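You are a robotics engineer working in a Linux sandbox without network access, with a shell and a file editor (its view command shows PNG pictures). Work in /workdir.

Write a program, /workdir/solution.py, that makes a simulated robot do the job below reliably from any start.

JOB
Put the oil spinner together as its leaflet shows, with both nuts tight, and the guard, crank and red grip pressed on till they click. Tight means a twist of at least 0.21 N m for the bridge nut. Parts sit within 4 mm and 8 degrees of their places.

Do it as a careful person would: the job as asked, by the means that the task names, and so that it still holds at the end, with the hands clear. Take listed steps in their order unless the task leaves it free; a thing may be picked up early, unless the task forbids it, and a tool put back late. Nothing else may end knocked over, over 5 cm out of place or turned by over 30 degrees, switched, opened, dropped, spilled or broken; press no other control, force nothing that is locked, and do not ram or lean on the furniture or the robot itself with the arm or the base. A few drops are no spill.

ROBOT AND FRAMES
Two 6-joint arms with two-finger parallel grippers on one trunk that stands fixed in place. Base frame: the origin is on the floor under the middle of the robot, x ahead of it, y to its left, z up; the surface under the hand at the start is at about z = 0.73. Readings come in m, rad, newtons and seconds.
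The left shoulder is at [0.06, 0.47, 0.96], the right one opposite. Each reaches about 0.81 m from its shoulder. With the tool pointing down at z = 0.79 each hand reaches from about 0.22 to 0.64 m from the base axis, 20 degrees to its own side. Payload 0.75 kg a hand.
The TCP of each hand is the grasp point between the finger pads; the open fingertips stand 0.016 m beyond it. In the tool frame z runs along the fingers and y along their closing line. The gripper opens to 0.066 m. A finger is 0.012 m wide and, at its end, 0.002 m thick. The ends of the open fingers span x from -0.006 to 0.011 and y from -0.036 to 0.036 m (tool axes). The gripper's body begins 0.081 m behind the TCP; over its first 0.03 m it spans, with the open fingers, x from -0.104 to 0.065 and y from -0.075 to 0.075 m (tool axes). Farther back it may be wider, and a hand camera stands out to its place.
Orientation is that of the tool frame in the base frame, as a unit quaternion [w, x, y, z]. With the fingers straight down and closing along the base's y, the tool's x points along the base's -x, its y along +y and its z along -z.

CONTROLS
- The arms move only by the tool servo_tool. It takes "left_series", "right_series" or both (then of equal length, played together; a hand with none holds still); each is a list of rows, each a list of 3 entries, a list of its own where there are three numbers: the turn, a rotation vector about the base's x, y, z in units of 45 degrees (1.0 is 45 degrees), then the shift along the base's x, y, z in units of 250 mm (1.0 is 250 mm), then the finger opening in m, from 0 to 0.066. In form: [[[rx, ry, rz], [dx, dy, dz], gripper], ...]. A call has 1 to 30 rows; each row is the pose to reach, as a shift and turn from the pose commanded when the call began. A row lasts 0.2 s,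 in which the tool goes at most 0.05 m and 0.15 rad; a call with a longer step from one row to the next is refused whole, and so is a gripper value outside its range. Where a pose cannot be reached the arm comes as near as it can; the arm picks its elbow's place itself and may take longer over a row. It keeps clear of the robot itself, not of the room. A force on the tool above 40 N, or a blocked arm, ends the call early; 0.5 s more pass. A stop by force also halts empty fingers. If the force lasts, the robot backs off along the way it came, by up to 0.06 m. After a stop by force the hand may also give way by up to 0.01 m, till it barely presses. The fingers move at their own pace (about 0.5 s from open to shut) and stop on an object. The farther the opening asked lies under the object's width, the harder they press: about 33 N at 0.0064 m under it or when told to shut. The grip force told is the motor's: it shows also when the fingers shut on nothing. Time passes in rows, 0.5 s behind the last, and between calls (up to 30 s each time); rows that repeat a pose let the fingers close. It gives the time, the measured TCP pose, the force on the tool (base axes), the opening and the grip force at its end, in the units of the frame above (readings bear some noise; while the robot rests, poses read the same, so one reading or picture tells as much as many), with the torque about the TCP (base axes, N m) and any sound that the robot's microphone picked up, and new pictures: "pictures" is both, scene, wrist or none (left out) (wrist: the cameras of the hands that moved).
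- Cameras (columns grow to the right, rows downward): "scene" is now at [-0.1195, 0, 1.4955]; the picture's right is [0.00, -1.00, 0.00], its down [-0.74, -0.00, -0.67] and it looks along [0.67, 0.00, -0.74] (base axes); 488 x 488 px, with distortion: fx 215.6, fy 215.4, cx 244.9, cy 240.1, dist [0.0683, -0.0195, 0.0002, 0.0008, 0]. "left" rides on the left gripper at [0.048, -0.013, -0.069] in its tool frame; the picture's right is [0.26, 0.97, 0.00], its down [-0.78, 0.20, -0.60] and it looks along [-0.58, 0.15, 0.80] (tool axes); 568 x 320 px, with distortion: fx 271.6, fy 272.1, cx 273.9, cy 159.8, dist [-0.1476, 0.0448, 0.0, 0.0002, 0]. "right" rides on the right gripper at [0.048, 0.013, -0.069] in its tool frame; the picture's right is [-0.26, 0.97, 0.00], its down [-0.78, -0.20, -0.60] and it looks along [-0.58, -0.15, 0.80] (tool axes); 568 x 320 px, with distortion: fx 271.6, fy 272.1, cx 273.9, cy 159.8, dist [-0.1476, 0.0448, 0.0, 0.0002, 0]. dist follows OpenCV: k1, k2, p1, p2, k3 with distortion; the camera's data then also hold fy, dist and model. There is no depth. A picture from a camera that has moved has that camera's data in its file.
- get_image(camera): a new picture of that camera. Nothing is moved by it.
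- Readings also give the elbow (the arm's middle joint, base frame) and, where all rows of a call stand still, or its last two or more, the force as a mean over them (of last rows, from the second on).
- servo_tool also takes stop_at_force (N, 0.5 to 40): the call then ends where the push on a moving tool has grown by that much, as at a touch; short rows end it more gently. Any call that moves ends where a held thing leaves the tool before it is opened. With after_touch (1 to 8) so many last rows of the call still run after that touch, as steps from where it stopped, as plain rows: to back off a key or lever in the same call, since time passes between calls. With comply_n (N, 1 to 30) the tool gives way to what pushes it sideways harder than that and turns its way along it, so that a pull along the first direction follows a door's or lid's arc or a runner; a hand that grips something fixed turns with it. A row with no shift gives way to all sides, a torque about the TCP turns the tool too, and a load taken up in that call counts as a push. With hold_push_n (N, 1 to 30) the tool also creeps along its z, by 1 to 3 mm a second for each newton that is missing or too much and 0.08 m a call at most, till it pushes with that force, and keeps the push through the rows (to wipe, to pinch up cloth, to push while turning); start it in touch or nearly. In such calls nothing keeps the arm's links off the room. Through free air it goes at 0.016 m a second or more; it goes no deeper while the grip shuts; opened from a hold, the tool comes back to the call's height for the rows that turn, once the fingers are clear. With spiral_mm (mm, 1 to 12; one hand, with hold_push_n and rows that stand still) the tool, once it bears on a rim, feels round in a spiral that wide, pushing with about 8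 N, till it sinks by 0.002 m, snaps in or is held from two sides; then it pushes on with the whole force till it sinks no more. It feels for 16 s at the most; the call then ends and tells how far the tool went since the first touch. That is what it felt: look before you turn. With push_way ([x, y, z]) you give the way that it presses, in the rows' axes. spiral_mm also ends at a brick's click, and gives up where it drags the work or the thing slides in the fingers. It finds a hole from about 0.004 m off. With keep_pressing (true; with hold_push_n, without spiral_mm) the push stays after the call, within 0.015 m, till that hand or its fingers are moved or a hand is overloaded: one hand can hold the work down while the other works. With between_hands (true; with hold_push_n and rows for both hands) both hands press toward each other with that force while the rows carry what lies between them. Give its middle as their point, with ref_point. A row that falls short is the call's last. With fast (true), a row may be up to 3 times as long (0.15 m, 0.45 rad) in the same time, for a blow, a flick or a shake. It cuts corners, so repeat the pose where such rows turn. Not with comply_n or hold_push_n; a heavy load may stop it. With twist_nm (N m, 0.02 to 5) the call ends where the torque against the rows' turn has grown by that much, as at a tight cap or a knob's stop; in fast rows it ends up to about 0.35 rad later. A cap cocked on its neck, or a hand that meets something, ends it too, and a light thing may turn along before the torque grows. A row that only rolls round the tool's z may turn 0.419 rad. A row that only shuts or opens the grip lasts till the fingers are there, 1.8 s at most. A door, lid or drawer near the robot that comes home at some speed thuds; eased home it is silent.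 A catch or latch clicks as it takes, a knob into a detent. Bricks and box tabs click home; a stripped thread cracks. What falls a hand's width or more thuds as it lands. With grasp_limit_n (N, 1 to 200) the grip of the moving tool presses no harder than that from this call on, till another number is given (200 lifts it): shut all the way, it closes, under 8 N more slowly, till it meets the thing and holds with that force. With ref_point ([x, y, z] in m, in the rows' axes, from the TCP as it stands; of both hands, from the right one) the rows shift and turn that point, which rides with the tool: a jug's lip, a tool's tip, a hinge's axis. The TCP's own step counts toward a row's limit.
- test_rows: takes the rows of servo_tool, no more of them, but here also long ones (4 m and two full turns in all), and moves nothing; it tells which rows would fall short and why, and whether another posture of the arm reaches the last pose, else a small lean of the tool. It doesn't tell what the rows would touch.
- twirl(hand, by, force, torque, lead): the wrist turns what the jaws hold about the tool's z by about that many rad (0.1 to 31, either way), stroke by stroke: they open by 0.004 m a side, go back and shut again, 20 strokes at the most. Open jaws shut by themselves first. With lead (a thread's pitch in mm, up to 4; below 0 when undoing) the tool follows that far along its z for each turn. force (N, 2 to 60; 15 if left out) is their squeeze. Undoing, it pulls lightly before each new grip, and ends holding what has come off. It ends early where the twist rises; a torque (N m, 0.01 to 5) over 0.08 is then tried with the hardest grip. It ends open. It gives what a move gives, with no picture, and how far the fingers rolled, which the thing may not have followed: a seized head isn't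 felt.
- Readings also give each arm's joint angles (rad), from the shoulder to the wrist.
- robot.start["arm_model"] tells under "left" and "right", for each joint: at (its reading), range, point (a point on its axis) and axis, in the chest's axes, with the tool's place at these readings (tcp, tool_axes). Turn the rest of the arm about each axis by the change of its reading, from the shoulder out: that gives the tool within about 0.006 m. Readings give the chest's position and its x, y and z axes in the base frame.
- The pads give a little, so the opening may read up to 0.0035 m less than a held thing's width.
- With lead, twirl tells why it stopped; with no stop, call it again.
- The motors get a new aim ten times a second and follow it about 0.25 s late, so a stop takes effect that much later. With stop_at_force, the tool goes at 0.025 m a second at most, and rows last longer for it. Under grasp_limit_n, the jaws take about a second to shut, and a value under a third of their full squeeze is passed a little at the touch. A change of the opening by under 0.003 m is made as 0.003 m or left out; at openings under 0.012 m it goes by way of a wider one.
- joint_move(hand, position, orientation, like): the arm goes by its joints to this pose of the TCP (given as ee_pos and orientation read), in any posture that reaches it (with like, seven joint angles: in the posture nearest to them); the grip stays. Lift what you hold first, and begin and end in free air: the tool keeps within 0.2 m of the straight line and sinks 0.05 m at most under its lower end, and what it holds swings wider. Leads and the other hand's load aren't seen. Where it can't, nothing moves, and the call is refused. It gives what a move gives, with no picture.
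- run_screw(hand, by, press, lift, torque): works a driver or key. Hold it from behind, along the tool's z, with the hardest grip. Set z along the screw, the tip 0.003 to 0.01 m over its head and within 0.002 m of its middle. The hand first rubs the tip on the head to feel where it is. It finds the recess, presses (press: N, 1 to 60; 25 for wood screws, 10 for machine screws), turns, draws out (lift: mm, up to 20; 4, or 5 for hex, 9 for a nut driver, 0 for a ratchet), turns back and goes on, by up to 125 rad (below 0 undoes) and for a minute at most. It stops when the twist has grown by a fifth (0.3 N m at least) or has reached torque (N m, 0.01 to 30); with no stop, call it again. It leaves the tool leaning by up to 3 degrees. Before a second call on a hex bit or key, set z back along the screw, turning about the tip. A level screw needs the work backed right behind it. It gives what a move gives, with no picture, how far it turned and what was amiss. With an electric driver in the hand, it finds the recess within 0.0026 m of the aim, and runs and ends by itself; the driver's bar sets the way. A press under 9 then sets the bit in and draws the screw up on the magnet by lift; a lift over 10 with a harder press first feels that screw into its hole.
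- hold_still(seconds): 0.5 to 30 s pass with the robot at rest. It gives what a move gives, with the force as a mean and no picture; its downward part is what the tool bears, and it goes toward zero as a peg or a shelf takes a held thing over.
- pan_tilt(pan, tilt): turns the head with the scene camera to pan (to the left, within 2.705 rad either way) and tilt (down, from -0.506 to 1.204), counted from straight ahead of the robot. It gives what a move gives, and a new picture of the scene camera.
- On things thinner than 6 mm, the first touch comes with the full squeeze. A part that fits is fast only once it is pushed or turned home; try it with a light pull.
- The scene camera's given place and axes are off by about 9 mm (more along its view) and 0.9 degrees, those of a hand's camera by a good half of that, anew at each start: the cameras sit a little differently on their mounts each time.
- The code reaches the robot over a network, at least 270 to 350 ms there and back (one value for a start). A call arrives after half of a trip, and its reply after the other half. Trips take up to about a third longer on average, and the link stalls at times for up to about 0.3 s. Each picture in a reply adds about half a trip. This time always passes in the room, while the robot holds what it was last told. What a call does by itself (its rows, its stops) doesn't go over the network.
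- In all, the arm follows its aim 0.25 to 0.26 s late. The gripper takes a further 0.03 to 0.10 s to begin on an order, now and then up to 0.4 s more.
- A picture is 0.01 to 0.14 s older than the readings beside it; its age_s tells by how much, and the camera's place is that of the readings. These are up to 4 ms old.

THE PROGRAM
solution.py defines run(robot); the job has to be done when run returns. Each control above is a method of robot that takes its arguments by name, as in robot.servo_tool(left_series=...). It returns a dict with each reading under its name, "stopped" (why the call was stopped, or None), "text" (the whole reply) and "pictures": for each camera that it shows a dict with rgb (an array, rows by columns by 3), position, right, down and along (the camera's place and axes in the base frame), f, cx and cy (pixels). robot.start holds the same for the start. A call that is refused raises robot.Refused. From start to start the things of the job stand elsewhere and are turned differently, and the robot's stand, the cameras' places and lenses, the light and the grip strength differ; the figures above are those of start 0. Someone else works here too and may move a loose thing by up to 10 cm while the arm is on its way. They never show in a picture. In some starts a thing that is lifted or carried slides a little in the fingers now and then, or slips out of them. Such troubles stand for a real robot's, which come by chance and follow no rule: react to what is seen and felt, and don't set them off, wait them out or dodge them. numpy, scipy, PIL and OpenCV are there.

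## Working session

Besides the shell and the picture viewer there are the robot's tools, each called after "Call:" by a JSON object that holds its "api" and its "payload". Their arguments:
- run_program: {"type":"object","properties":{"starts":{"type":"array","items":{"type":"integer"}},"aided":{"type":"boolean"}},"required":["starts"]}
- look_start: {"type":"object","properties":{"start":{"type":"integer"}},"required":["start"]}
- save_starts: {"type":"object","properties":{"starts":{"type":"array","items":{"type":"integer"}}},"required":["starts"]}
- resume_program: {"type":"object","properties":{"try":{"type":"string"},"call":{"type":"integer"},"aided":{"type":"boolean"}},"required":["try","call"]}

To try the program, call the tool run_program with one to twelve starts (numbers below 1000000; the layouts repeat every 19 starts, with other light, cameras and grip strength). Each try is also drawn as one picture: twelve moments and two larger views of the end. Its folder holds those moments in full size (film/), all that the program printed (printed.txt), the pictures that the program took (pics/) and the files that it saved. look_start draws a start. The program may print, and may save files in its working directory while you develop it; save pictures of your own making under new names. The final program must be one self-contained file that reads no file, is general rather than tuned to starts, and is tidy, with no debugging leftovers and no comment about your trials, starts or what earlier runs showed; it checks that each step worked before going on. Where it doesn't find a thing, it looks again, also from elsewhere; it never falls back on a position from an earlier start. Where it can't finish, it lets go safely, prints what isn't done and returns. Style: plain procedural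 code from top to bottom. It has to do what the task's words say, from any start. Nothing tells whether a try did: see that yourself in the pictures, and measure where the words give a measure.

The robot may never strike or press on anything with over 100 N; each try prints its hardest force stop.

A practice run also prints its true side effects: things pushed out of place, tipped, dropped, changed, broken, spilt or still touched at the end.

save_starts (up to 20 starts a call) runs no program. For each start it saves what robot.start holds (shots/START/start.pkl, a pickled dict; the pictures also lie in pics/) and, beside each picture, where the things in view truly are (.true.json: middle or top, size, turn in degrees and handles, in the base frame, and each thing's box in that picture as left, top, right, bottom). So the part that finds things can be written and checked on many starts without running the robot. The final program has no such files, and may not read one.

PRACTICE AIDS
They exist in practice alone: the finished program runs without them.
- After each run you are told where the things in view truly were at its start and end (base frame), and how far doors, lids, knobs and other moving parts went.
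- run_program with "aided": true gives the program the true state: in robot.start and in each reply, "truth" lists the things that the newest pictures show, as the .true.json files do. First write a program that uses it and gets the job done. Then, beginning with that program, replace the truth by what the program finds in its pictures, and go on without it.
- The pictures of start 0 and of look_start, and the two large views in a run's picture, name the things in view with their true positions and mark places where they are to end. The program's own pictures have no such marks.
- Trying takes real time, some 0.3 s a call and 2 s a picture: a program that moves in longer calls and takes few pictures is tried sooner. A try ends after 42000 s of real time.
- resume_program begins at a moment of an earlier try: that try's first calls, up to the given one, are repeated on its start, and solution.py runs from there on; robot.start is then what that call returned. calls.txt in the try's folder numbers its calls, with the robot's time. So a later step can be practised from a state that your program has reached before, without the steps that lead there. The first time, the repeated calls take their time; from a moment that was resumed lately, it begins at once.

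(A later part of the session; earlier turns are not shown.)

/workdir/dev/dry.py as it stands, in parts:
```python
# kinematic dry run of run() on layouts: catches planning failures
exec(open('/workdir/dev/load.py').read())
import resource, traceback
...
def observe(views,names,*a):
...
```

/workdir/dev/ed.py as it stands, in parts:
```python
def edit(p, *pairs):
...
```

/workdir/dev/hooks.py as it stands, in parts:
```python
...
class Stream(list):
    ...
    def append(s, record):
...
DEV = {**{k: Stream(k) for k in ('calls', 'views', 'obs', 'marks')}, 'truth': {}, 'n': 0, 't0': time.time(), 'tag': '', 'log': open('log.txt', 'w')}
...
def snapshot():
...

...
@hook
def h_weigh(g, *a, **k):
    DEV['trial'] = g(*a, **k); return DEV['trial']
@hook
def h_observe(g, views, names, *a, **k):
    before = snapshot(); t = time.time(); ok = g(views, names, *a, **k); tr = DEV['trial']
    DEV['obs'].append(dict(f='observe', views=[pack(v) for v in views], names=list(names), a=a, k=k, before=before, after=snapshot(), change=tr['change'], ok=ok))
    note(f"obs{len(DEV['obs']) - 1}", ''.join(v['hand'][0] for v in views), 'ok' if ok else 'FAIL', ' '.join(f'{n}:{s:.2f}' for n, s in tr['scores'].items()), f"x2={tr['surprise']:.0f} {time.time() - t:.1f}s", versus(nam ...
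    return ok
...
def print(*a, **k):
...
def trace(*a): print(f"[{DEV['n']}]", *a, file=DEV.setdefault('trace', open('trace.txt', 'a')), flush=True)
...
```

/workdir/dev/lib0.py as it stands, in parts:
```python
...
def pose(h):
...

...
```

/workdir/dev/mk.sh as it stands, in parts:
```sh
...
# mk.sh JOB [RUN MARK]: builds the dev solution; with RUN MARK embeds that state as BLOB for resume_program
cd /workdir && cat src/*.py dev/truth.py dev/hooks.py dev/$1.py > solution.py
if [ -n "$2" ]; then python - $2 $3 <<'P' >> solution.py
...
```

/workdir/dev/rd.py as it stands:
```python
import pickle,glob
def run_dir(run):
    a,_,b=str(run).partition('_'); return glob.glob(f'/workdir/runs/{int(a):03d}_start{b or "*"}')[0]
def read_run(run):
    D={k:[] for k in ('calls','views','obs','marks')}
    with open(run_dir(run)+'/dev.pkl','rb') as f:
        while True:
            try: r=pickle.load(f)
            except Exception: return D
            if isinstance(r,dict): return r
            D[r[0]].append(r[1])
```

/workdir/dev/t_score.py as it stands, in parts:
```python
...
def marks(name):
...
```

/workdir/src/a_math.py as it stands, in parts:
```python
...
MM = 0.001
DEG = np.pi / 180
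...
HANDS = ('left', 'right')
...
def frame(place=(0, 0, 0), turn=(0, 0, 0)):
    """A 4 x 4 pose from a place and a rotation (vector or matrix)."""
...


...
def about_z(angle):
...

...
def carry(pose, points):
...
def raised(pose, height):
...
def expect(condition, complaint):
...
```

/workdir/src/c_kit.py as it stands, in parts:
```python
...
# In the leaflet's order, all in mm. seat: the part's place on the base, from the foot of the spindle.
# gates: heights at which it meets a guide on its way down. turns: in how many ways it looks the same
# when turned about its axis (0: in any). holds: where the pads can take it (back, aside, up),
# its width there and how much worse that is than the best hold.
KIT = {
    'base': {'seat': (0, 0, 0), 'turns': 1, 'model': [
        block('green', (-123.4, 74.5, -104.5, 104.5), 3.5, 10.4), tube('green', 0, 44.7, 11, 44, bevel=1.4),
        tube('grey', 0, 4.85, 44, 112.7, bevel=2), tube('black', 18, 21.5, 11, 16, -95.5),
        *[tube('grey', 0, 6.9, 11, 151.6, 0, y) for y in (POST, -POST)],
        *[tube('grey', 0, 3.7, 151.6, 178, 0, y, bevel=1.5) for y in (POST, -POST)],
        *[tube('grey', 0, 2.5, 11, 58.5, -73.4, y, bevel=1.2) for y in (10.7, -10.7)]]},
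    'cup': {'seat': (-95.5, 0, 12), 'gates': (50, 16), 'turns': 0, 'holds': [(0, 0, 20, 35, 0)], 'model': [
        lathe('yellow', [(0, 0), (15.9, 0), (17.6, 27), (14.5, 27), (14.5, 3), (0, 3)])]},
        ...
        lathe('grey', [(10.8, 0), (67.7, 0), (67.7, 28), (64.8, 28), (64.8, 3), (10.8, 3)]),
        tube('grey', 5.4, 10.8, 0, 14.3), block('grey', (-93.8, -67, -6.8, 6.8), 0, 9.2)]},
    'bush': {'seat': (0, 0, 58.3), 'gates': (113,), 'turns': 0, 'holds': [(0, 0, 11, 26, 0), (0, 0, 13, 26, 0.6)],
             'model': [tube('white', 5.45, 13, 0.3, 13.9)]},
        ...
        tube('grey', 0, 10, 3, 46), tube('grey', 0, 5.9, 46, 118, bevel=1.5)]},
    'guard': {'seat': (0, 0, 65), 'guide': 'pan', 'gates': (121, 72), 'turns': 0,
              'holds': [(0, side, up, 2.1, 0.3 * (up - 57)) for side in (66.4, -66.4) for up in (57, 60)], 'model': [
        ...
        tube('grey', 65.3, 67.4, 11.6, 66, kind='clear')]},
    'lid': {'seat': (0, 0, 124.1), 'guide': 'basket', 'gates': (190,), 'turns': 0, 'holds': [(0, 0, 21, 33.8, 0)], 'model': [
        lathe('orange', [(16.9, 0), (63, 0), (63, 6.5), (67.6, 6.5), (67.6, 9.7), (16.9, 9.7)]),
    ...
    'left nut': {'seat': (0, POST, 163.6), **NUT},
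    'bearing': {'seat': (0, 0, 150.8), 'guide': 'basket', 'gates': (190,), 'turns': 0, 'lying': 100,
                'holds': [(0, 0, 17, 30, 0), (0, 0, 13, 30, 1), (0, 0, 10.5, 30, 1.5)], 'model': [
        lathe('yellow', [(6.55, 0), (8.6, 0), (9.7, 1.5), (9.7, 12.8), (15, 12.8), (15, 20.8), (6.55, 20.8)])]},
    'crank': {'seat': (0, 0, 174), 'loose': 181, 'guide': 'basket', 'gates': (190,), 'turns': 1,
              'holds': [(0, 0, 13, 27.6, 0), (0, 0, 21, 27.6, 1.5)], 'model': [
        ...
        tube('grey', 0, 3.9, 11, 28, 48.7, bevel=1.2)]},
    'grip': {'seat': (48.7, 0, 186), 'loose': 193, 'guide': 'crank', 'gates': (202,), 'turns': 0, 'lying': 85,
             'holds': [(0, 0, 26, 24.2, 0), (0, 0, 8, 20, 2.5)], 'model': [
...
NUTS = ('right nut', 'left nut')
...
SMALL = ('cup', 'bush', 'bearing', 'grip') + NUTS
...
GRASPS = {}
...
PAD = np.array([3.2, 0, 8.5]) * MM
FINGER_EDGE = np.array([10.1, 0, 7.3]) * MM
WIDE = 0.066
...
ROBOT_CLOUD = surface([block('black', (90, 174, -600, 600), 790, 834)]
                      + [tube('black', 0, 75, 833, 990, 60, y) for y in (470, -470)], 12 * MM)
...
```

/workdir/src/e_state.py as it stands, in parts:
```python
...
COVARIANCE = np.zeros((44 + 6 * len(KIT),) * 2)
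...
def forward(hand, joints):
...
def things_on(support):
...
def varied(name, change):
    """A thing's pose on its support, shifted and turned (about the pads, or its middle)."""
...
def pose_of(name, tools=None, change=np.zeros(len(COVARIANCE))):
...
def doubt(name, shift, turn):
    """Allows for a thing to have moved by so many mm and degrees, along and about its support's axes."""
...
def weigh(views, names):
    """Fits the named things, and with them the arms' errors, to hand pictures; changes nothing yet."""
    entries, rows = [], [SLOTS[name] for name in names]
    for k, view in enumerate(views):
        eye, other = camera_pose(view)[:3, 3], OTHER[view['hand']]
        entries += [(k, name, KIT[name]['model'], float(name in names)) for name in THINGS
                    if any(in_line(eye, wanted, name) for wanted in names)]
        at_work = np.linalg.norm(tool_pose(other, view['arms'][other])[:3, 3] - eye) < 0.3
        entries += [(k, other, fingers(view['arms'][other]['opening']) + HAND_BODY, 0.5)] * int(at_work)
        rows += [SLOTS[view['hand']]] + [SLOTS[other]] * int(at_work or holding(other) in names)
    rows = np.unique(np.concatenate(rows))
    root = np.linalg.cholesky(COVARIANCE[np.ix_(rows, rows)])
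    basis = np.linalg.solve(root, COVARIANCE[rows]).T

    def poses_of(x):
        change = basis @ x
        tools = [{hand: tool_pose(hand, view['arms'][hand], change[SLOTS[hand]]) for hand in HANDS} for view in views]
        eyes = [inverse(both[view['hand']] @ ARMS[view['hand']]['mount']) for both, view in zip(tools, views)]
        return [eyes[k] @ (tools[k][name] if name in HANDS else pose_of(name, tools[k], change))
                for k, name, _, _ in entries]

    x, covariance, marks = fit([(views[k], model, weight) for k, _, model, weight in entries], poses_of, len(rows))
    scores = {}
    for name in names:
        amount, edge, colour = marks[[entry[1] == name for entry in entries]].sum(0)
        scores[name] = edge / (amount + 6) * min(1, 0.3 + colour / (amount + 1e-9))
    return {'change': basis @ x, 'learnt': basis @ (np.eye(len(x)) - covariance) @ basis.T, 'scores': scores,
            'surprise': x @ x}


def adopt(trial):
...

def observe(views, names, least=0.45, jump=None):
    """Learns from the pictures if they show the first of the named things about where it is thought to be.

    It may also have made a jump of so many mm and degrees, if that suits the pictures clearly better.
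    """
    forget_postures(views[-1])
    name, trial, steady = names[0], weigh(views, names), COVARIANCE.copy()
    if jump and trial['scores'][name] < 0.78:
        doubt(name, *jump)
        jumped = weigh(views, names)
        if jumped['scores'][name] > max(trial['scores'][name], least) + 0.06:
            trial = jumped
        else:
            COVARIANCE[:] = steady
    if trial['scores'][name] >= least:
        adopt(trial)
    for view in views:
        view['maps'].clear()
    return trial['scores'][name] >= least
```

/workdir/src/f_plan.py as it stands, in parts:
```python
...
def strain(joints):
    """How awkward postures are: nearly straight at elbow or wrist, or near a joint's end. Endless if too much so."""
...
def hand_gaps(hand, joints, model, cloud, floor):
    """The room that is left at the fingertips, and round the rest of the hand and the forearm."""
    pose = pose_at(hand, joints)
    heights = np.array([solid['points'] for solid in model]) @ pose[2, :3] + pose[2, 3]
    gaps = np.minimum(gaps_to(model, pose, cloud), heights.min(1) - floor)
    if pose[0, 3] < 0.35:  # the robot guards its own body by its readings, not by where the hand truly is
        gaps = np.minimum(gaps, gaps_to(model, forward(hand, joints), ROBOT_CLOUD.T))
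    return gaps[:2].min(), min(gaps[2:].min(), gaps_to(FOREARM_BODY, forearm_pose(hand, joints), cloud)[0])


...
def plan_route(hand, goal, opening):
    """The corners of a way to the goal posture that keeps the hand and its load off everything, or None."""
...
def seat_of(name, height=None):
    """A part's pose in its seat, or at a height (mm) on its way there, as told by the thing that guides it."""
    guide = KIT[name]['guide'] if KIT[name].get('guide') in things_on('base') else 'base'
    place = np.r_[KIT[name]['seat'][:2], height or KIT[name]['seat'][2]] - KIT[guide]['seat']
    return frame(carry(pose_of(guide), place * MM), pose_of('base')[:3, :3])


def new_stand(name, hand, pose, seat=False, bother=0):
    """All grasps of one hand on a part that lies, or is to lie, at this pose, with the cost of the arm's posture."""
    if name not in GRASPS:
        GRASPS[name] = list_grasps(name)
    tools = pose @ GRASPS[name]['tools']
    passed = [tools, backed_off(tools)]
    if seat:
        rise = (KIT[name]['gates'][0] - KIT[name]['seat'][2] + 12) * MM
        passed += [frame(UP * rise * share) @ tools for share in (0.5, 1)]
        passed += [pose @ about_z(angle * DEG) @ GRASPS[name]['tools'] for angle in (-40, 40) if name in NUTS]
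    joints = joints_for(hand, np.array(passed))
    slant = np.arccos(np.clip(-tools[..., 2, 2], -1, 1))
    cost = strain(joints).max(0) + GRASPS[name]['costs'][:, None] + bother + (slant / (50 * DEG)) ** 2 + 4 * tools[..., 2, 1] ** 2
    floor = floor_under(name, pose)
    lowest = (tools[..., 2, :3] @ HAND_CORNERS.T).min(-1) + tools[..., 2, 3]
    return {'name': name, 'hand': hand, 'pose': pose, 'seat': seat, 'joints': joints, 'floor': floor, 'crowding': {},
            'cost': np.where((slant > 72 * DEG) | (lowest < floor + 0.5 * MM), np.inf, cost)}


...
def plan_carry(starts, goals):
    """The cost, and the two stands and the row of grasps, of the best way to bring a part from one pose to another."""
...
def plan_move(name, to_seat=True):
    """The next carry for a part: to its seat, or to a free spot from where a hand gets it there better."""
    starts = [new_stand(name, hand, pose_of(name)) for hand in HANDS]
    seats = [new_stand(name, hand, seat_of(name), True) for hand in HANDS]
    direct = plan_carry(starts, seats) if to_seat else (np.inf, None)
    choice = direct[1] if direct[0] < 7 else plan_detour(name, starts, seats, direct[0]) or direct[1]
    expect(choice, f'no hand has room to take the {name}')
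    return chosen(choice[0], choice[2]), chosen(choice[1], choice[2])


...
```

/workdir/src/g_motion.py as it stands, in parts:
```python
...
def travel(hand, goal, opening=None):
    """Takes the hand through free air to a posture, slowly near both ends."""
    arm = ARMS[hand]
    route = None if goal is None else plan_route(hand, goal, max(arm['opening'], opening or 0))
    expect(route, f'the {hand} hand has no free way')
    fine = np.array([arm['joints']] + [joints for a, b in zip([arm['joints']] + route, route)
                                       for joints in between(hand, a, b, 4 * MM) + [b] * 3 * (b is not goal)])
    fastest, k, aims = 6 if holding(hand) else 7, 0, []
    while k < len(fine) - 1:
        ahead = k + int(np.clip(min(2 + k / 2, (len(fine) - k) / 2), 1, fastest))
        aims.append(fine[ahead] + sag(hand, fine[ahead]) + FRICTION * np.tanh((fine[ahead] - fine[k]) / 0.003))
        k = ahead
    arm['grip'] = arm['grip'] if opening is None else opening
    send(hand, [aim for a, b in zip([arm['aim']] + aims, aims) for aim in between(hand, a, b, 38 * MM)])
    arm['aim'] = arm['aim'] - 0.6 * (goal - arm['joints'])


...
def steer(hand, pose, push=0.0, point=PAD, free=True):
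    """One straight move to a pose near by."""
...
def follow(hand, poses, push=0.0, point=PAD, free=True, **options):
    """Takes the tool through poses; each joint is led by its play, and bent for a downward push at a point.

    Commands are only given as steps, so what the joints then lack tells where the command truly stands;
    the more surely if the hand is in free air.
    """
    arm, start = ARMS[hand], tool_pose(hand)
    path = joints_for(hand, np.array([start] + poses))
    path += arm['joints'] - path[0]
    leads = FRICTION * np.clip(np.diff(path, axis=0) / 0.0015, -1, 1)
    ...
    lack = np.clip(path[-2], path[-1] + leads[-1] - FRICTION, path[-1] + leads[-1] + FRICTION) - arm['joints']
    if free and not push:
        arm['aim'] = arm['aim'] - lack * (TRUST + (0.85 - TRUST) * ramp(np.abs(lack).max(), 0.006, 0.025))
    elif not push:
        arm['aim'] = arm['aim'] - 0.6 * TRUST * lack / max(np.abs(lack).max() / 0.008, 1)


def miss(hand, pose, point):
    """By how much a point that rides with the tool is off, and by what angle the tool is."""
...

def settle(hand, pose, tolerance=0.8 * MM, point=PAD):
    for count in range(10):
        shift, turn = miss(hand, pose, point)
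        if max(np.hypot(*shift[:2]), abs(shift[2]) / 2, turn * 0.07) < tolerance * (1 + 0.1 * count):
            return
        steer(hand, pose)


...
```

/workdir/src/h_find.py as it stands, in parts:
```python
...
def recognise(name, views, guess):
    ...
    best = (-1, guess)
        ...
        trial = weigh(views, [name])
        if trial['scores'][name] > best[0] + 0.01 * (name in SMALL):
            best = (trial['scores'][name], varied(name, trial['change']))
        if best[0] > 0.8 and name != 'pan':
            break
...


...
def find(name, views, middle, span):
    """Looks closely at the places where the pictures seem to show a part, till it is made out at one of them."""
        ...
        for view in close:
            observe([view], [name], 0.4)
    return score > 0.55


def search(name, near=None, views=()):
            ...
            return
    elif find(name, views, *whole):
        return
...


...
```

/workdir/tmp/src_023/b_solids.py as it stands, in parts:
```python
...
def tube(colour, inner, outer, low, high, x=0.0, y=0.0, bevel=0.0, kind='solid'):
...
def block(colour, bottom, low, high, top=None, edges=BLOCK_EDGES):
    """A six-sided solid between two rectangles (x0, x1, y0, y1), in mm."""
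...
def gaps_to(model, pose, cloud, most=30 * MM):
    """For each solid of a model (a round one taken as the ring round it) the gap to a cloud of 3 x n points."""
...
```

View /workdir/tmp/v.png

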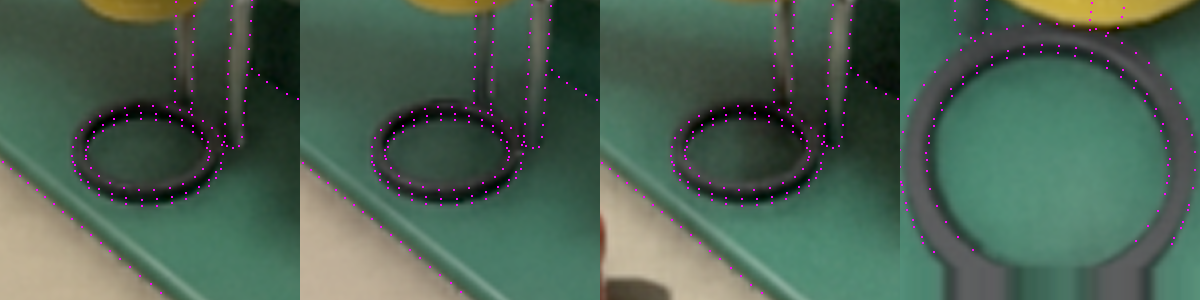

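```bash
cd /workdir && cat dev/ed.py; cat runs/028_start*/trace.txt | grep -E " (settle|glide) want" | sed -E 's/.*F \[ *([-0-9.]+) +([-0-9.]+) +([-0-9.]+)\].*/\3/' | python -c "
import sys,numpy as np
a=np.array([float(x) for x in sys.stdin]); print(len(a),np.percentile(a,(0.5,1,2,5,50,95,98,99,99.5)))"; for s in 42 43; do grep -n "TWIST" runs/028_start$s/trace.txt | sed -E 's/ base.*//; s/^[0-9]+://; s/  +/ /g' | awk '{print}' | cut -c1-90 | awk 'NR%1==0' | sed -E 's/open //; s/nut \[[-0-9.]+, [-0-9.]+, 0\./z/; s/TWIST //; s/ T \[.*\] roll/ r/' | tr '\n' ';'; echo; echo; done
```

```text
def edit(p, *pairs):
    p='/workdir/'+p; s=open(p).read()
    for a,b in pairs:
        assert s.count(a)==1, (p,a,s.count(a))
        s=s.replace(a,b)
    open(p,'w').write(s)
1743 [-17.258 -14.116 -10.632  -7.7    -2.      3.5     4.4     6.816   9.229]
[850] 0.06 27.9 r -1 z917] 28.0;[855] 0.07 27.9 r -7 z916] 139.0;[859] 0.05 28.5 r -4 z915] -110.0;[863] 0.07 28.8 r -6 z914] 1.0;[868] 0.09 29.1 r -6 z913] 115.0;[872] 0.02 29.1 r -3 z912] -132.0;[876] 0.08 28.8 r -6 z911] -17.0;[881] 0.05 27.9 r -3 z911] 100.0;[885] 0.07 27.9 r -2 z91] -150.0;[889] 0.26 27.6 r -21 z909] 127.0;[894] 0.32 27.9 r -26 z909] 127.0;[895] 0.48 28.2 r -46 z909] 127.0;[1078] 0.03 27.9 r -0 z917] -115.0;[1081] 0.10 27.9 r 2 z916] 102.0;[1083] 0.05 27.9 r -1 z916] -40.0;[1085] 0.11 27.9 r -1 z915] 176.0;[1088] 0.08 27.9 r -1 z915] 32.0;[1090] 0.09 27.9 r 3 z914] -112.0;[1092] 0.12 27.9 r -3 z914] 103.0;[1095] 0.08 27.9 r 0 z913] -40.0;[1097] 0.13 27.9 r -9 z913] 175.0;[1099] 0.09 27.9 r 2 z912] 32.0;[1102] 0.08 27.9 r 1 z912] -113.0;[1104] 0.07 27.9 r 3 z911] 103.0;[1106] 0.10 27.9 r -3 z911] -40.0;[1109] 0.08 27.9 r 3 z91] 177.0;[1111] 0.07 27.9 r -3 z91] 31.0;[1113] 0.35 28.5 r -32 z909] -67.0;[1117] 0.32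 29.1 r -28 z909] -67.0;[1118] 0.27 29.1 r -21 z909] -68.0;[1119] 0.23 29.1 r -17 z909] -68.0;[1120] 0.13 28.8 r -10 z909] -68.0;[1121] 0.11 28.2 r -6 z909] -68.0;[1122] 0.26 27.9 r -20 z909] -68.0;[1123] 0.49 27.9 r -43 z909] -68.0;

[795] 0.06 28.0 r 1 z916] -53.0;[801] 0.04 28.8 r -0 z916] 47.0;[805] 0.02 29.0 r 2 z915] 145.0;[809] 0.07 28.0 r -4 z914] -120.0;[814] 0.07 28.3 r -8 z913] -19.0;[818] 0.06 29.0 r -3 z912] 81.0;[822] 0.04 29.0 r 1 z911] 178.0;[827] 0.07 28.0 r -11 z91] -85.0;[831] 0.30 28.3 r -29 z909] 70.0;[835] 0.37 28.3 r -34 z909] 70.0;[836] 0.34 28.5 r -31 z909] 70.0;[837] 0.25 29.0 r -24 z909] 69.0;[838] 0.25 29.0 r -23 z909] 69.0;[839] 0.21 29.0 r -21 z909] 69.0;[840] 0.21 28.8 r -17 z909] 69.0;[841] 0.07 28.5 r -9 z909] 69.0;[842] 0.12 28.0 r -8 z909] 69.0;[843] 0.28 28.0 r -25 z909] 69.0;[844] 0.40 28.0 r -36 z909] 69.0;[942] 0.12 28.0 r 9 z917] 80.0;[945] 0.09 28.5 r 2 z916] -20.0;[947] 0.07 29.0 r 5 z916] -118.0;[949] 0.11 28.5 r -0 z916] 146.0;[952] 0.03 28.0 r 19 z915] 47.0;[954] 0.11 28.8 r 9 z915] -53.0;[956] 0.14 29.0 r -2 z915] -151.0;[959] 0.08 28.3 r 5 z914] 112.0;[961] 0.14 28.3 r 9 z914] 14.0;[963] 0.12 29.0 r 6 z914] -85.0;[966] 0.10 29.0 r 6 z913] 178.0;[968] 0.17 28.0 r -0 z913] 80.0;[970] 0.10 28.5 r 3 z913] -20.0;[973] 0.12 29.0 r 10 z912] -118.0;[975] 0.08 28.5 r 7 z912] 146.0;[977] 0.11 28.0 r 8 z912] 47.0;[980] 0.13 29.0 r 9 z911] -51.0;[982] 0.13 29.0 r 6 z911] -149.0;[984] 0.08 28.0 r 14 z911] 114.0;[987] 0.11 28.5 r 15 z91] 13.0;[989] 0.04 29.0 r -7 z91] -86.0;[991] 0.08 29.0 r 4 z91] 177.0;[994] 0.16 28.5 r 1 z909] 111.0;[996] 0.18 28.5 r -3 z909] 111.0;[998] 0.17 28.8 r -1 z909] 109.0;[1001] 0.20 28.8 r -10 z909] 108.0;[1003] 0.35 29.0 r -18 z909] 101.0;[1006] 0.27 28.0 r -13 z909] 101.0;[1007] 0.38 28.0 r -20 z909] 101.0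;[1008] 0.45 28.3 r -22 z909] 98.0;
```

```bash
cd /workdir && cat > tmp/t.py <<'E'
import sys,re; sys.path.insert(0,'dev')
from rd import read_run
import numpy as np
from scipy.spatial.transform import Rotation as R
for s in (42,43):
    D=read_run(f'28_{s}'); C={c['n']:c for c in D['calls']}; a=[];b=[]
    for l in open(f'runs/028_start{s}/trace.txt'):
        m=re.match(r'\[(\d+)\] TWIST',l)
        if not m: continue
        r=C[int(m.group(1))]['r']; h=min(('left','right'),key=lambda h:abs(r[h+'_opening']-.028))
        w,x,y,z=r[h+'_orientation']; off=R.from_quat([x,y,z,w]).apply([.0032,0,.0085])
        a.append(r[h+'_wrist_torque'][2]); b.append(a[-1]-np.cross(off,r[h+'_ft_force'])[2])
    print(' '.join(f'{x*100:.0f}' for x in a)); print(' '.join(f'{x*100:.0f}' for x in b))
print([k for k in r])
E
python tmp/t.py; grep "PLAN.*nut" runs/028_start4[23]/log.txt | cut -c20-170
```

```text
6 7 5 7 9 2 8 5 7 26 32 48 3 10 5 11 8 9 12 8 13 9 8 7 10 8 7 35 32 27 23 13 11 26 49
4 6 4 5 8 2 6 4 6 25 29 46 3 9 4 10 7 8 11 7 12 8 7 6 9 7 6 34 30 25 21 12 10 25 47
6 4 2 7 7 6 4 7 30 37 34 25 25 21 21 7 12 28 40 12 9 7 11 3 11 14 8 14 12 10 17 10 12 8 11 13 13 8 11 4 8 16 18 17 20 35 27 38 45
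10 11 8 12 13 12 11 12 36 38 35 26 27 23 23 9 15 32 44 14 12 9 14 6 14 17 11 17 15 13 20 13 15 11 14 16 16 11 14 4 10 18 21 20 23 38 30 40 47
['stopped', 't', 'left_ee_pos', 'left_orientation', 'left_ft_force', 'left_wrist_torque', 'left_opening', 'left_finger_force', 'left_joint angles', 'left_elbow', 'right_ee_pos', 'right_orientation', 'right_ft_force', 'right_wrist_torque', 'right_opening', 'right_finger_force', 'right_joint angles', 'right_elbow', "right joints allow a turn about the tool's z of", 'chest position', 'chest axes', 'head pan, tilt', 'truth']
g.txt:[809] PLAN right nut right seat  | strain 0.4 az -70 slant 10 at [310.9 -324.9 738.0] | strain 0.1 az 32 slant 10 at [487.0 -119.8 901.7] 0.1s
g.txt:[900] PLAN left nut right seat  | strain 0.6 az -98 slant 5 at [282.4 -461.4 736.5] | strain 1.5 az 52 slant 40 at [480.9 56.8 901.6] 3.3s
g.txt:[1033] PLAN left nut left seat  | strain 0.1 az -100 slant 15 at [291.1 69.4 737.9] | strain 0.2 az -48 slant 15 at [480.0 57.0 901.6] 0.1s
g.txt:[754] PLAN right nut right seat  | strain 0.0 az 10 slant 10 at [276.8 -412.0 738.0] | strain 0.2 az 92 slant 10 at [419.7 -108.7 901.7] 0.1s
g.txt:[849] PLAN left nut right seat  | strain 0.6 az -100 slant 7 at [284.9 -461.4 736.2] | strain 0.4 az 62 slant 35 at [414.2 67.2 901.7] 0.4s
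g.txt:[905] PLAN left nut right seat  | strain 0.4 az 90 slant 35 at [478.9 -178.3 738.1] | strain 0.4 az 62 slant 35 at [414.1 67.0 901.7] 0.2s
```

```bash
cd /workdir && cp -r src tmp/src_028 && cat > tmp/e.py <<'E'
import sys; sys.path.insert(0,'/workdir/dev')
from ed import edit
edit('src/c_kit.py',
 ("tube('black', 18, 21.5, 11, 16, -95.5)","tube('black', 17.5, 21.2, 11.3, 15, -96.2)"),
 ("'seat': (-95.5, 0, 12), 'gates': (50, 16)","'seat': (-96.3, 0, 12), 'gates': (50, 18)"),
 ("tube('grey', 5.4, 10.8, 0, 14.3), block('grey', (-93.8, -67, -6.8, 6.8), 0, 9.2)]},",
  "tube('grey', 5.4, 10.8, 0, 14.3),\n        *[block('grey', (-93.6, -67, *span), 0, top) for *span, top in ((-6.8, -5, 9.9), (-5, 5, 3), (5, 6.8, 9.9))]]},"),
 ("'guide': 'pan', 'gates': (121, 72)","'gates': (121, 72), 'guides': ('pan', 'pan')"),
 ("(0, 0, 124.1), 'guide': 'basket', 'gates': (190,), 'turns': 0, 'holds'","(0, 0, 124.1), 'gates': (190,), 'guides': ('basket',), 'turns': 0,\n            'holds'"),
 ("(0, 0, 150.8), 'guide': 'basket', 'gates': (190,),","(0, 0, 150.8), 'gates': (190, 164), 'guides': ('basket', 'bridge'),"),
 ("'loose': 181, 'guide': 'basket', 'gates': (190,),","'loose': 181, 'gates': (190,), 'guides': ('basket',),"),
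 ("'loose': 193, 'guide': 'crank', 'gates': (202,),","'loose': 193, 'gates': (202,), 'guides': ('crank',),"),
 ("# gates: heights at which it meets a guide on its way down. turns: in how many ways it looks the same\n# when turned about its axis (0: in any). holds: where the pads can take it (back, aside, up),\n# its width there and how much worse that is than the best hold.",
  "# gates: heights at which it meets a guide on its way down (the base, unless guides names others).\n# turns: in how many ways it looks the same when turned about its axis (0: in any). holds: where the pads\n# can take it (back, aside, up), its width there and how much worse that is than the best hold."),
 ("FINGER_EDGE = np.array([10.1, 0, 7.3]) * MM","FINGER_EDGE = np.array([10.9, 0, 3.3]) * MM"),
)
edit('src/e_state.py',
 ("""    scores = {}
    for name in names:
        amount, edge, colour = marks[[entry[1] == name for entry in entries]].sum(0)
        scores[name] = edge / (amount + 6) * min(1, 0.3 + colour / (amount + 1e-9))
    return {'change': basis @ x, 'learnt': basis @ (np.eye(len(x)) - covariance) @ basis.T, 'scores': scores,
            'surprise': x @ x}
""","""    amount, edge, colour = marks[[entry[1] == names[0] for entry in entries]].sum(0)
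    return {'change': basis @ x, 'learnt': basis @ (np.eye(len(x)) - covariance) @ basis.T,
            'edges': edge / (amount + 6), 'colour': colour / (amount + 1e-9), 'surprise': x @ x}


def merit(trial):
    return trial['edges'] - 0.003 * trial['surprise']
"""),
 ('''    """Fits the named things, and with them the arms' errors, to hand pictures; changes nothing yet."""''',
  '''    """Fits the named things and the arms' errors to hand pictures, and tells how well the first fits; changes nothing."""'''),
 ("least=0.45, jump=None","least=0.5, jump=None"),
 ("""    name, trial, steady = names[0], weigh(views, names), COVARIANCE.copy()
    if jump and trial['scores'][name] < 0.78:
        doubt(name, *jump)
        jumped = weigh(views, names)
        if jumped['scores'][name] > max(trial['scores'][name], least) + 0.06:
            trial = jumped
        else:
            COVARIANCE[:] = steady
    if trial['scores'][name] >= least:
        adopt(trial)
    for view in views:
        view['maps'].clear()
    return trial['scores'][name] >= least""","""    trial, steady = weigh(views, names), COVARIANCE.copy()
    if jump and merit(trial) < 0.84:
        doubt(names[0], *jump)
        jumped = weigh(views, names)
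        if merit(jumped) > max(merit(trial) + 0.04, 0.58):
            trial = jumped
        else:
            COVARIANCE[:] = steady
    if merit(trial) >= least:
        adopt(trial)
    for view in views:
        view['maps'].clear()
    return merit(trial) >= least"""))
edit('src/h_find.py',
 ("""        if trial['scores'][name] > best[0] + 0.01 * (name in SMALL):
            best = (trial['scores'][name], varied(name, trial['change']))""",
  """        score = trial['edges'] * min(1, 0.4 + trial['colour'])
        if score > best[0] + 0.01 * (name in SMALL):
            best = (score, varied(name, trial['change']))"""),
 ("observe([view], [name], 0.4)","observe([view], [name])"),
 ("    elif find(name, views, *whole):","    elif views and find(name, views, *whole):"))
edit('src/f_plan.py',
 ("""    if pose[0, 3] < 0.35:  # the robot guards its own body by its readings, not by where the hand truly is
        gaps = np.minimum(gaps, gaps_to(model, forward(hand, joints), ROBOT_CLOUD.T))""",
  """    if pose[0, 3] < 0.35:  # the robot guards its own body by its commands, not by where the hand truly is
        gaps = np.minimum(gaps, gaps_to(model, raised(forward(hand, joints), -7 * MM), ROBOT_CLOUD.T))"""),
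 ("""    guide = KIT[name]['guide'] if KIT[name].get('guide') in things_on('base') else 'base'
    place = np.r_[KIT[name]['seat'][:2], height or KIT[name]['seat'][2]] - KIT[guide]['seat']
    return frame(carry(pose_of(guide), place * MM), pose_of('base')[:3, :3])""",
  """    part = KIT[name]
    place = np.r_[part['seat'][:2], height or part['seat'][2]]
    guide = part.get('guides', ['base'])[-1 if place[2] < part['gates'][-1] + 8 else 0]
    guide = guide if guide in things_on('base') else 'base'
    return frame(carry(pose_of(guide), (place - KIT[guide]['seat']) * MM), pose_of('base')[:3, :3])"""),
 ("def new_stand(name, hand, pose, seat=False, bother=0):","def new_stand(name, hand, pose, seat=False, bother=0, swing=()):"),
 ("""        passed += [pose @ about_z(angle * DEG) @ GRASPS[name]['tools'] for angle in (-40, 40) if name in NUTS]
""","""    passed += [pose @ about_z(angle * DEG) @ GRASPS[name]['tools'] for angle in swing]
"""),
 ("""    cost = strain(joints).max(0) + GRASPS[name]['costs'][:, None] + bother + (slant / (50 * DEG)) ** 2 + 4 * tools[..., 2, 1] ** 2
""","""    cost = (strain(joints).max(0) + GRASPS[name]['costs'][:, None] + bother + 4 * tools[..., 2, 1] ** 2
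            + (1 + len(swing)) * (slant / (50 * DEG)) ** 2)
"""),
 ("""    return {'name': name, 'hand': hand, 'pose': pose, 'seat': seat, 'joints': joints, 'floor': floor, 'crowding': {},
            'cost': np.where((slant > 72 * DEG) | (lowest < floor + 0.5 * MM), np.inf, cost)}""",
  """    barred = (slant > 72 * DEG) | (lowest < floor + 0.5 * MM) | (np.ptp(joints, axis=0).max(-1) > 2.5)
    return {'name': name, 'hand': hand, 'pose': pose, 'seat': seat, 'joints': joints, 'floor': floor, 'crowding': {},
            'cost': np.where(barred, np.inf, cost)}"""),
 ("""    seats = [new_stand(name, hand, seat_of(name), True) for hand in HANDS]
    choice = plan_carry(seats, seats)[1]""","""    seats = [new_stand(name, hand, seat_of(name), True, swing=(-40, 40) if name in NUTS else ()) for hand in HANDS]
    choice = plan_carry(seats, seats)[1]"""))
edit('src/g_motion.py',
 ("""def settle(hand, pose, tolerance=0.8 * MM, point=PAD):
    for count in range(10):
        shift, turn = miss(hand, pose, point)
        if max(np.hypot(*shift[:2]), abs(shift[2]) / 2, turn * 0.07) < tolerance * (1 + 0.1 * count):
            return
        steer(hand, pose)
""","""def settle(hand, pose, tolerance=0.8 * MM, point=PAD, free=True):
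    for count in range(10 if free else 5):
        shift, turn = miss(hand, pose, point)
        if max(np.hypot(*shift[:2]), abs(shift[2]) / 2, turn * 0.07) < tolerance * (1 + 0.1 * count):
            return
        steer(hand, pose, free=free)
"""),
 ("""    if free and not push:
        arm['aim']""","""    if free and not push:
        expect(abs(arm['force'][2]) < 15, f'the {hand} hand is held up')
        arm['aim']"""),
 ("""    route = None if goal is None else plan_route(hand, goal, max(arm['opening'], opening or 0))
    expect(route, f'the {hand} hand has no free way')
""","""    expect(goal is not None, f'the {hand} hand has nowhere to go')
    route = plan_route(hand, goal, max(arm['opening'], opening or 0))
    expect(route, f'the {hand} hand has no free way')
"""))
edit('dev/hooks.py',
 ("""def h_weigh(g, *a, **k):
    DEV['trial'] = g(*a, **k); return DEV['trial']""","""def h_weigh(g, *a, **k):
    r = g(*a, **k); DEV.setdefault('trial', r); return r
@hook
def h_adopt(g, trial):
    DEV['jumped'] = trial is not DEV['trial']; DEV['trial'] = trial; g(trial)"""),
 ("    before = snapshot(); t = time.time(); ok = g(views, names, *a, **k); tr = DEV['trial']","    DEV.pop('trial', None); DEV['jumped'] = False; before = snapshot(); t = time.time(); ok = g(views, names, *a, **k); tr = DEV['trial']"),
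 ("""' '.join(f'{n}:{s:.2f}' for n, s in tr['scores'].items())""","""f"{names[0]}:{tr['edges']:.2f}" + ' JUMP' * DEV['jumped']"""))
E
python tmp/e.py; cat dev/dry.py dev/j_a.py
```

```text
# kinematic dry run of run() on layouts: catches planning failures
exec(open('/workdir/dev/load.py').read())
import resource, traceback
np.set_printoptions(precision=0,suppress=True,linewidth=200)
S={}
def layout_poses(s):
    tr=layout_truth(s); out={}; by=tr['base']['centre'][1]
    for n,t in tr.items():
        if n=='grip' or t['tilt']>100: out[n]=true_pose(n,t)
        elif t['tilt']>5:
            R=about_x(-np.sign(t['centre'][1]-by)*t['tilt']*DEG); out[n]=frame(np.array(t['centre'])-carry(R,MIDDLES[n]))@R
        else:
            out[n]=resting(n,t['centre'],frame(turn=true_pose(n,t)[:3,:3]),BOARD if t['foot_top_z'][0]>.734 else TABLE)
    out['base'][2,3]=BOARD
    return out
class Fake:
    class Refused(Exception): pass
    def __init__(s):
        s.cmd={h:frame((0.34,SHOULDER[h][1]*.4,1.06),(0,np.pi,0)) for h in HANDS}; s.open={h:WIDE for h in HANDS}; s.t=0; s.n=0; s.start=s.read()
    def read(s):
        r={'stopped':None,'text':''}; s.n+=1; s.t+=0.35
        for h in HANDS:
            q=backward(h,s.cmd[h]); q=q-sag(h,q-sag(h,q)); p=forward(h,q); x,y,z,w=Rotation.from_matrix(p[:3,:3]).as_quat()
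            r.update({h+'_joint angles':np.insert(q,2,0),h+'_orientation':[w,x,y,z],h+'_ee_pos':p[:3,3],h+'_opening':s.open[h],h+'_ft_force':[0,0,0],h+'_wrist_torque':[0,0,0]})
        return r
    def servo_tool(s,**k):
        for h in HANDS:
            if h+'_series' in k:
                c=s.cmd[h]; last=c
                for turn,shift,g in k[h+'_series']:
                    p=nudged(c,np.array(shift)*.25,np.array(turn)*45*DEG)
                    if np.linalg.norm(p[:3,3]-last[:3,3])>.05 or np.linalg.norm(rotvec(p@inverse(last)))>.15: say('  REFUSED',np.linalg.norm(p[:3,3]-last[:3,3]),np.linalg.norm(rotvec(p@inverse(last))))
                    last=p; s.t+=.2
                s.cmd[h]=p; s.t+=.5
                s.open[h]=max(g,ARMS[h]['at work']['width']) if ARMS[h]['at work'] else g
        return s.read()
    def joint_move(s,hand,position,orientation,like):
        s.cmd[hand]=PARKED[hand]; s.t+=1; return s.read()
FRICTION[:]=0
def say(*a): _print(*a,flush=True)
_print=print
def print(*a): say('  PRINT',*a,[f.name for f in traceback.extract_tb(sys.exc_info()[2])][1:] if sys.exc_info()[2] else '')
def hand_view(hand): ROOM['robot'].t+=.6; return {'hand':hand}
def scene_view(): return {}
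def fit_mount(*a): pass
def observe(views,names,*a):
    n=names[0]
    if n in ROOM['fast'] and THINGS[n]['on']=='base': THINGS[n]['pose'][2,3]=KIT[n]['seat'][2]*MM
    return True
def spot(name,*a): return [(0.9,S['true'][name])]
def recognise(name,views,guess): lay_down(name,guess); return .9
def twist_on(hand): S['k']=S.get('k',0)+1; return .4*(S['k']*S['sw'][-1]>6*360)
def press_home(hands,point): return True
def desc(st):
    T=st['tool']; q=st['postures'][0]
    gp=hand_gaps(st['hand'],q,fingers(st['opening'])+HAND_BODY,obstacles(None,st['name']),floor_under(st['name'],st['pose']))
    return f"[az{bearing_of(T[:3,2])/DEG:.0f} t{np.arccos(min(1,-T[2,2]))/DEG:.0f} b{st['postures'][:,2].min()-BEND:.2f} g{gp[0]/MM:.0f}/{gp[1]/MM:.0f}]"
_pm=plan_move
def plan_move(name,*a):
    t=time.time(); a,b=_pm(name,*a); h=carry(inverse(a['pose'])@a['tool'],PAD)/MM
    tilt=max(np.arccos(min(1,-x['tool'][2,2]))/DEG for x in (a,b))
    if V or not b['seat'] or tilt>42: say(f"  {name} {time.time()-t:.0f}s {a['hand'][0].upper()} h{np.hypot(*h[:2]):.0f},{h[2]:.0f}",desc(a),desc(b),'seat' if b['seat'] else f"via{b['pose'][2,2]:.0f}")
    return a,b
_ps=plan_swing
def plan_swing(st):
    r=_ps(st); S['k']=0; S['sw'].append((len(r)-1)*7.5); return r
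_pv=plan_viewpoint
def plan_viewpoint(hand,target,distance,slope,heading=None):
    q=_pv(hand,target,distance,slope,heading); who=[f.name for f in traceback.extract_stack()[-4:-1] if f.name not in('look_at','<listcomp>')][-1]
    if q is None: say('  NOVIEW',who,hand,target/MM)
    else:
        eye=(pose_at(hand,q)@ARMS[hand]['mount'])[:3,3]; d=np.linalg.norm(eye-target)
        if d>1.5*distance and who not in('survey',): say(f'  far view {who} {holding(OTHER[hand]) or ""} {hand} {d:.2f}/{distance:.2f} slope {np.arcsin((eye-target)[2]/d)/DEG:.0f}/{slope/DEG:.0f}')
    return q
V='-v' in sys.argv
if __name__=='__main__':
  for s in [int(a) for a in sys.argv[1:] if a!='-v']:
    THINGS.clear(); S['true']=layout_poses(s); S['sw']=[]; say('layout',s,S['true']['base'][:2,3]/MM); t=time.time(); r=Fake()
    for n in KIT:
        if n not in S['true']: say('  missing',n); S['true'][n]=resting(n,S['true']['base'][:2,3]+(-.1,-.33),np.eye(4))
    run(r)
    say(f"  swings {S['sw']} sim {r.t:.0f}s calls {r.n} cpu {time.time()-t:.0f}s mem {resource.getrusage(0).ru_maxrss//1000}")

def job(robot):
    wake_up(robot)
    for name in THINGS: note('FOUND', versus(name))
    install('grip', False)
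    end_mark()

def run(robot):
    dev_run(robot, job)
```

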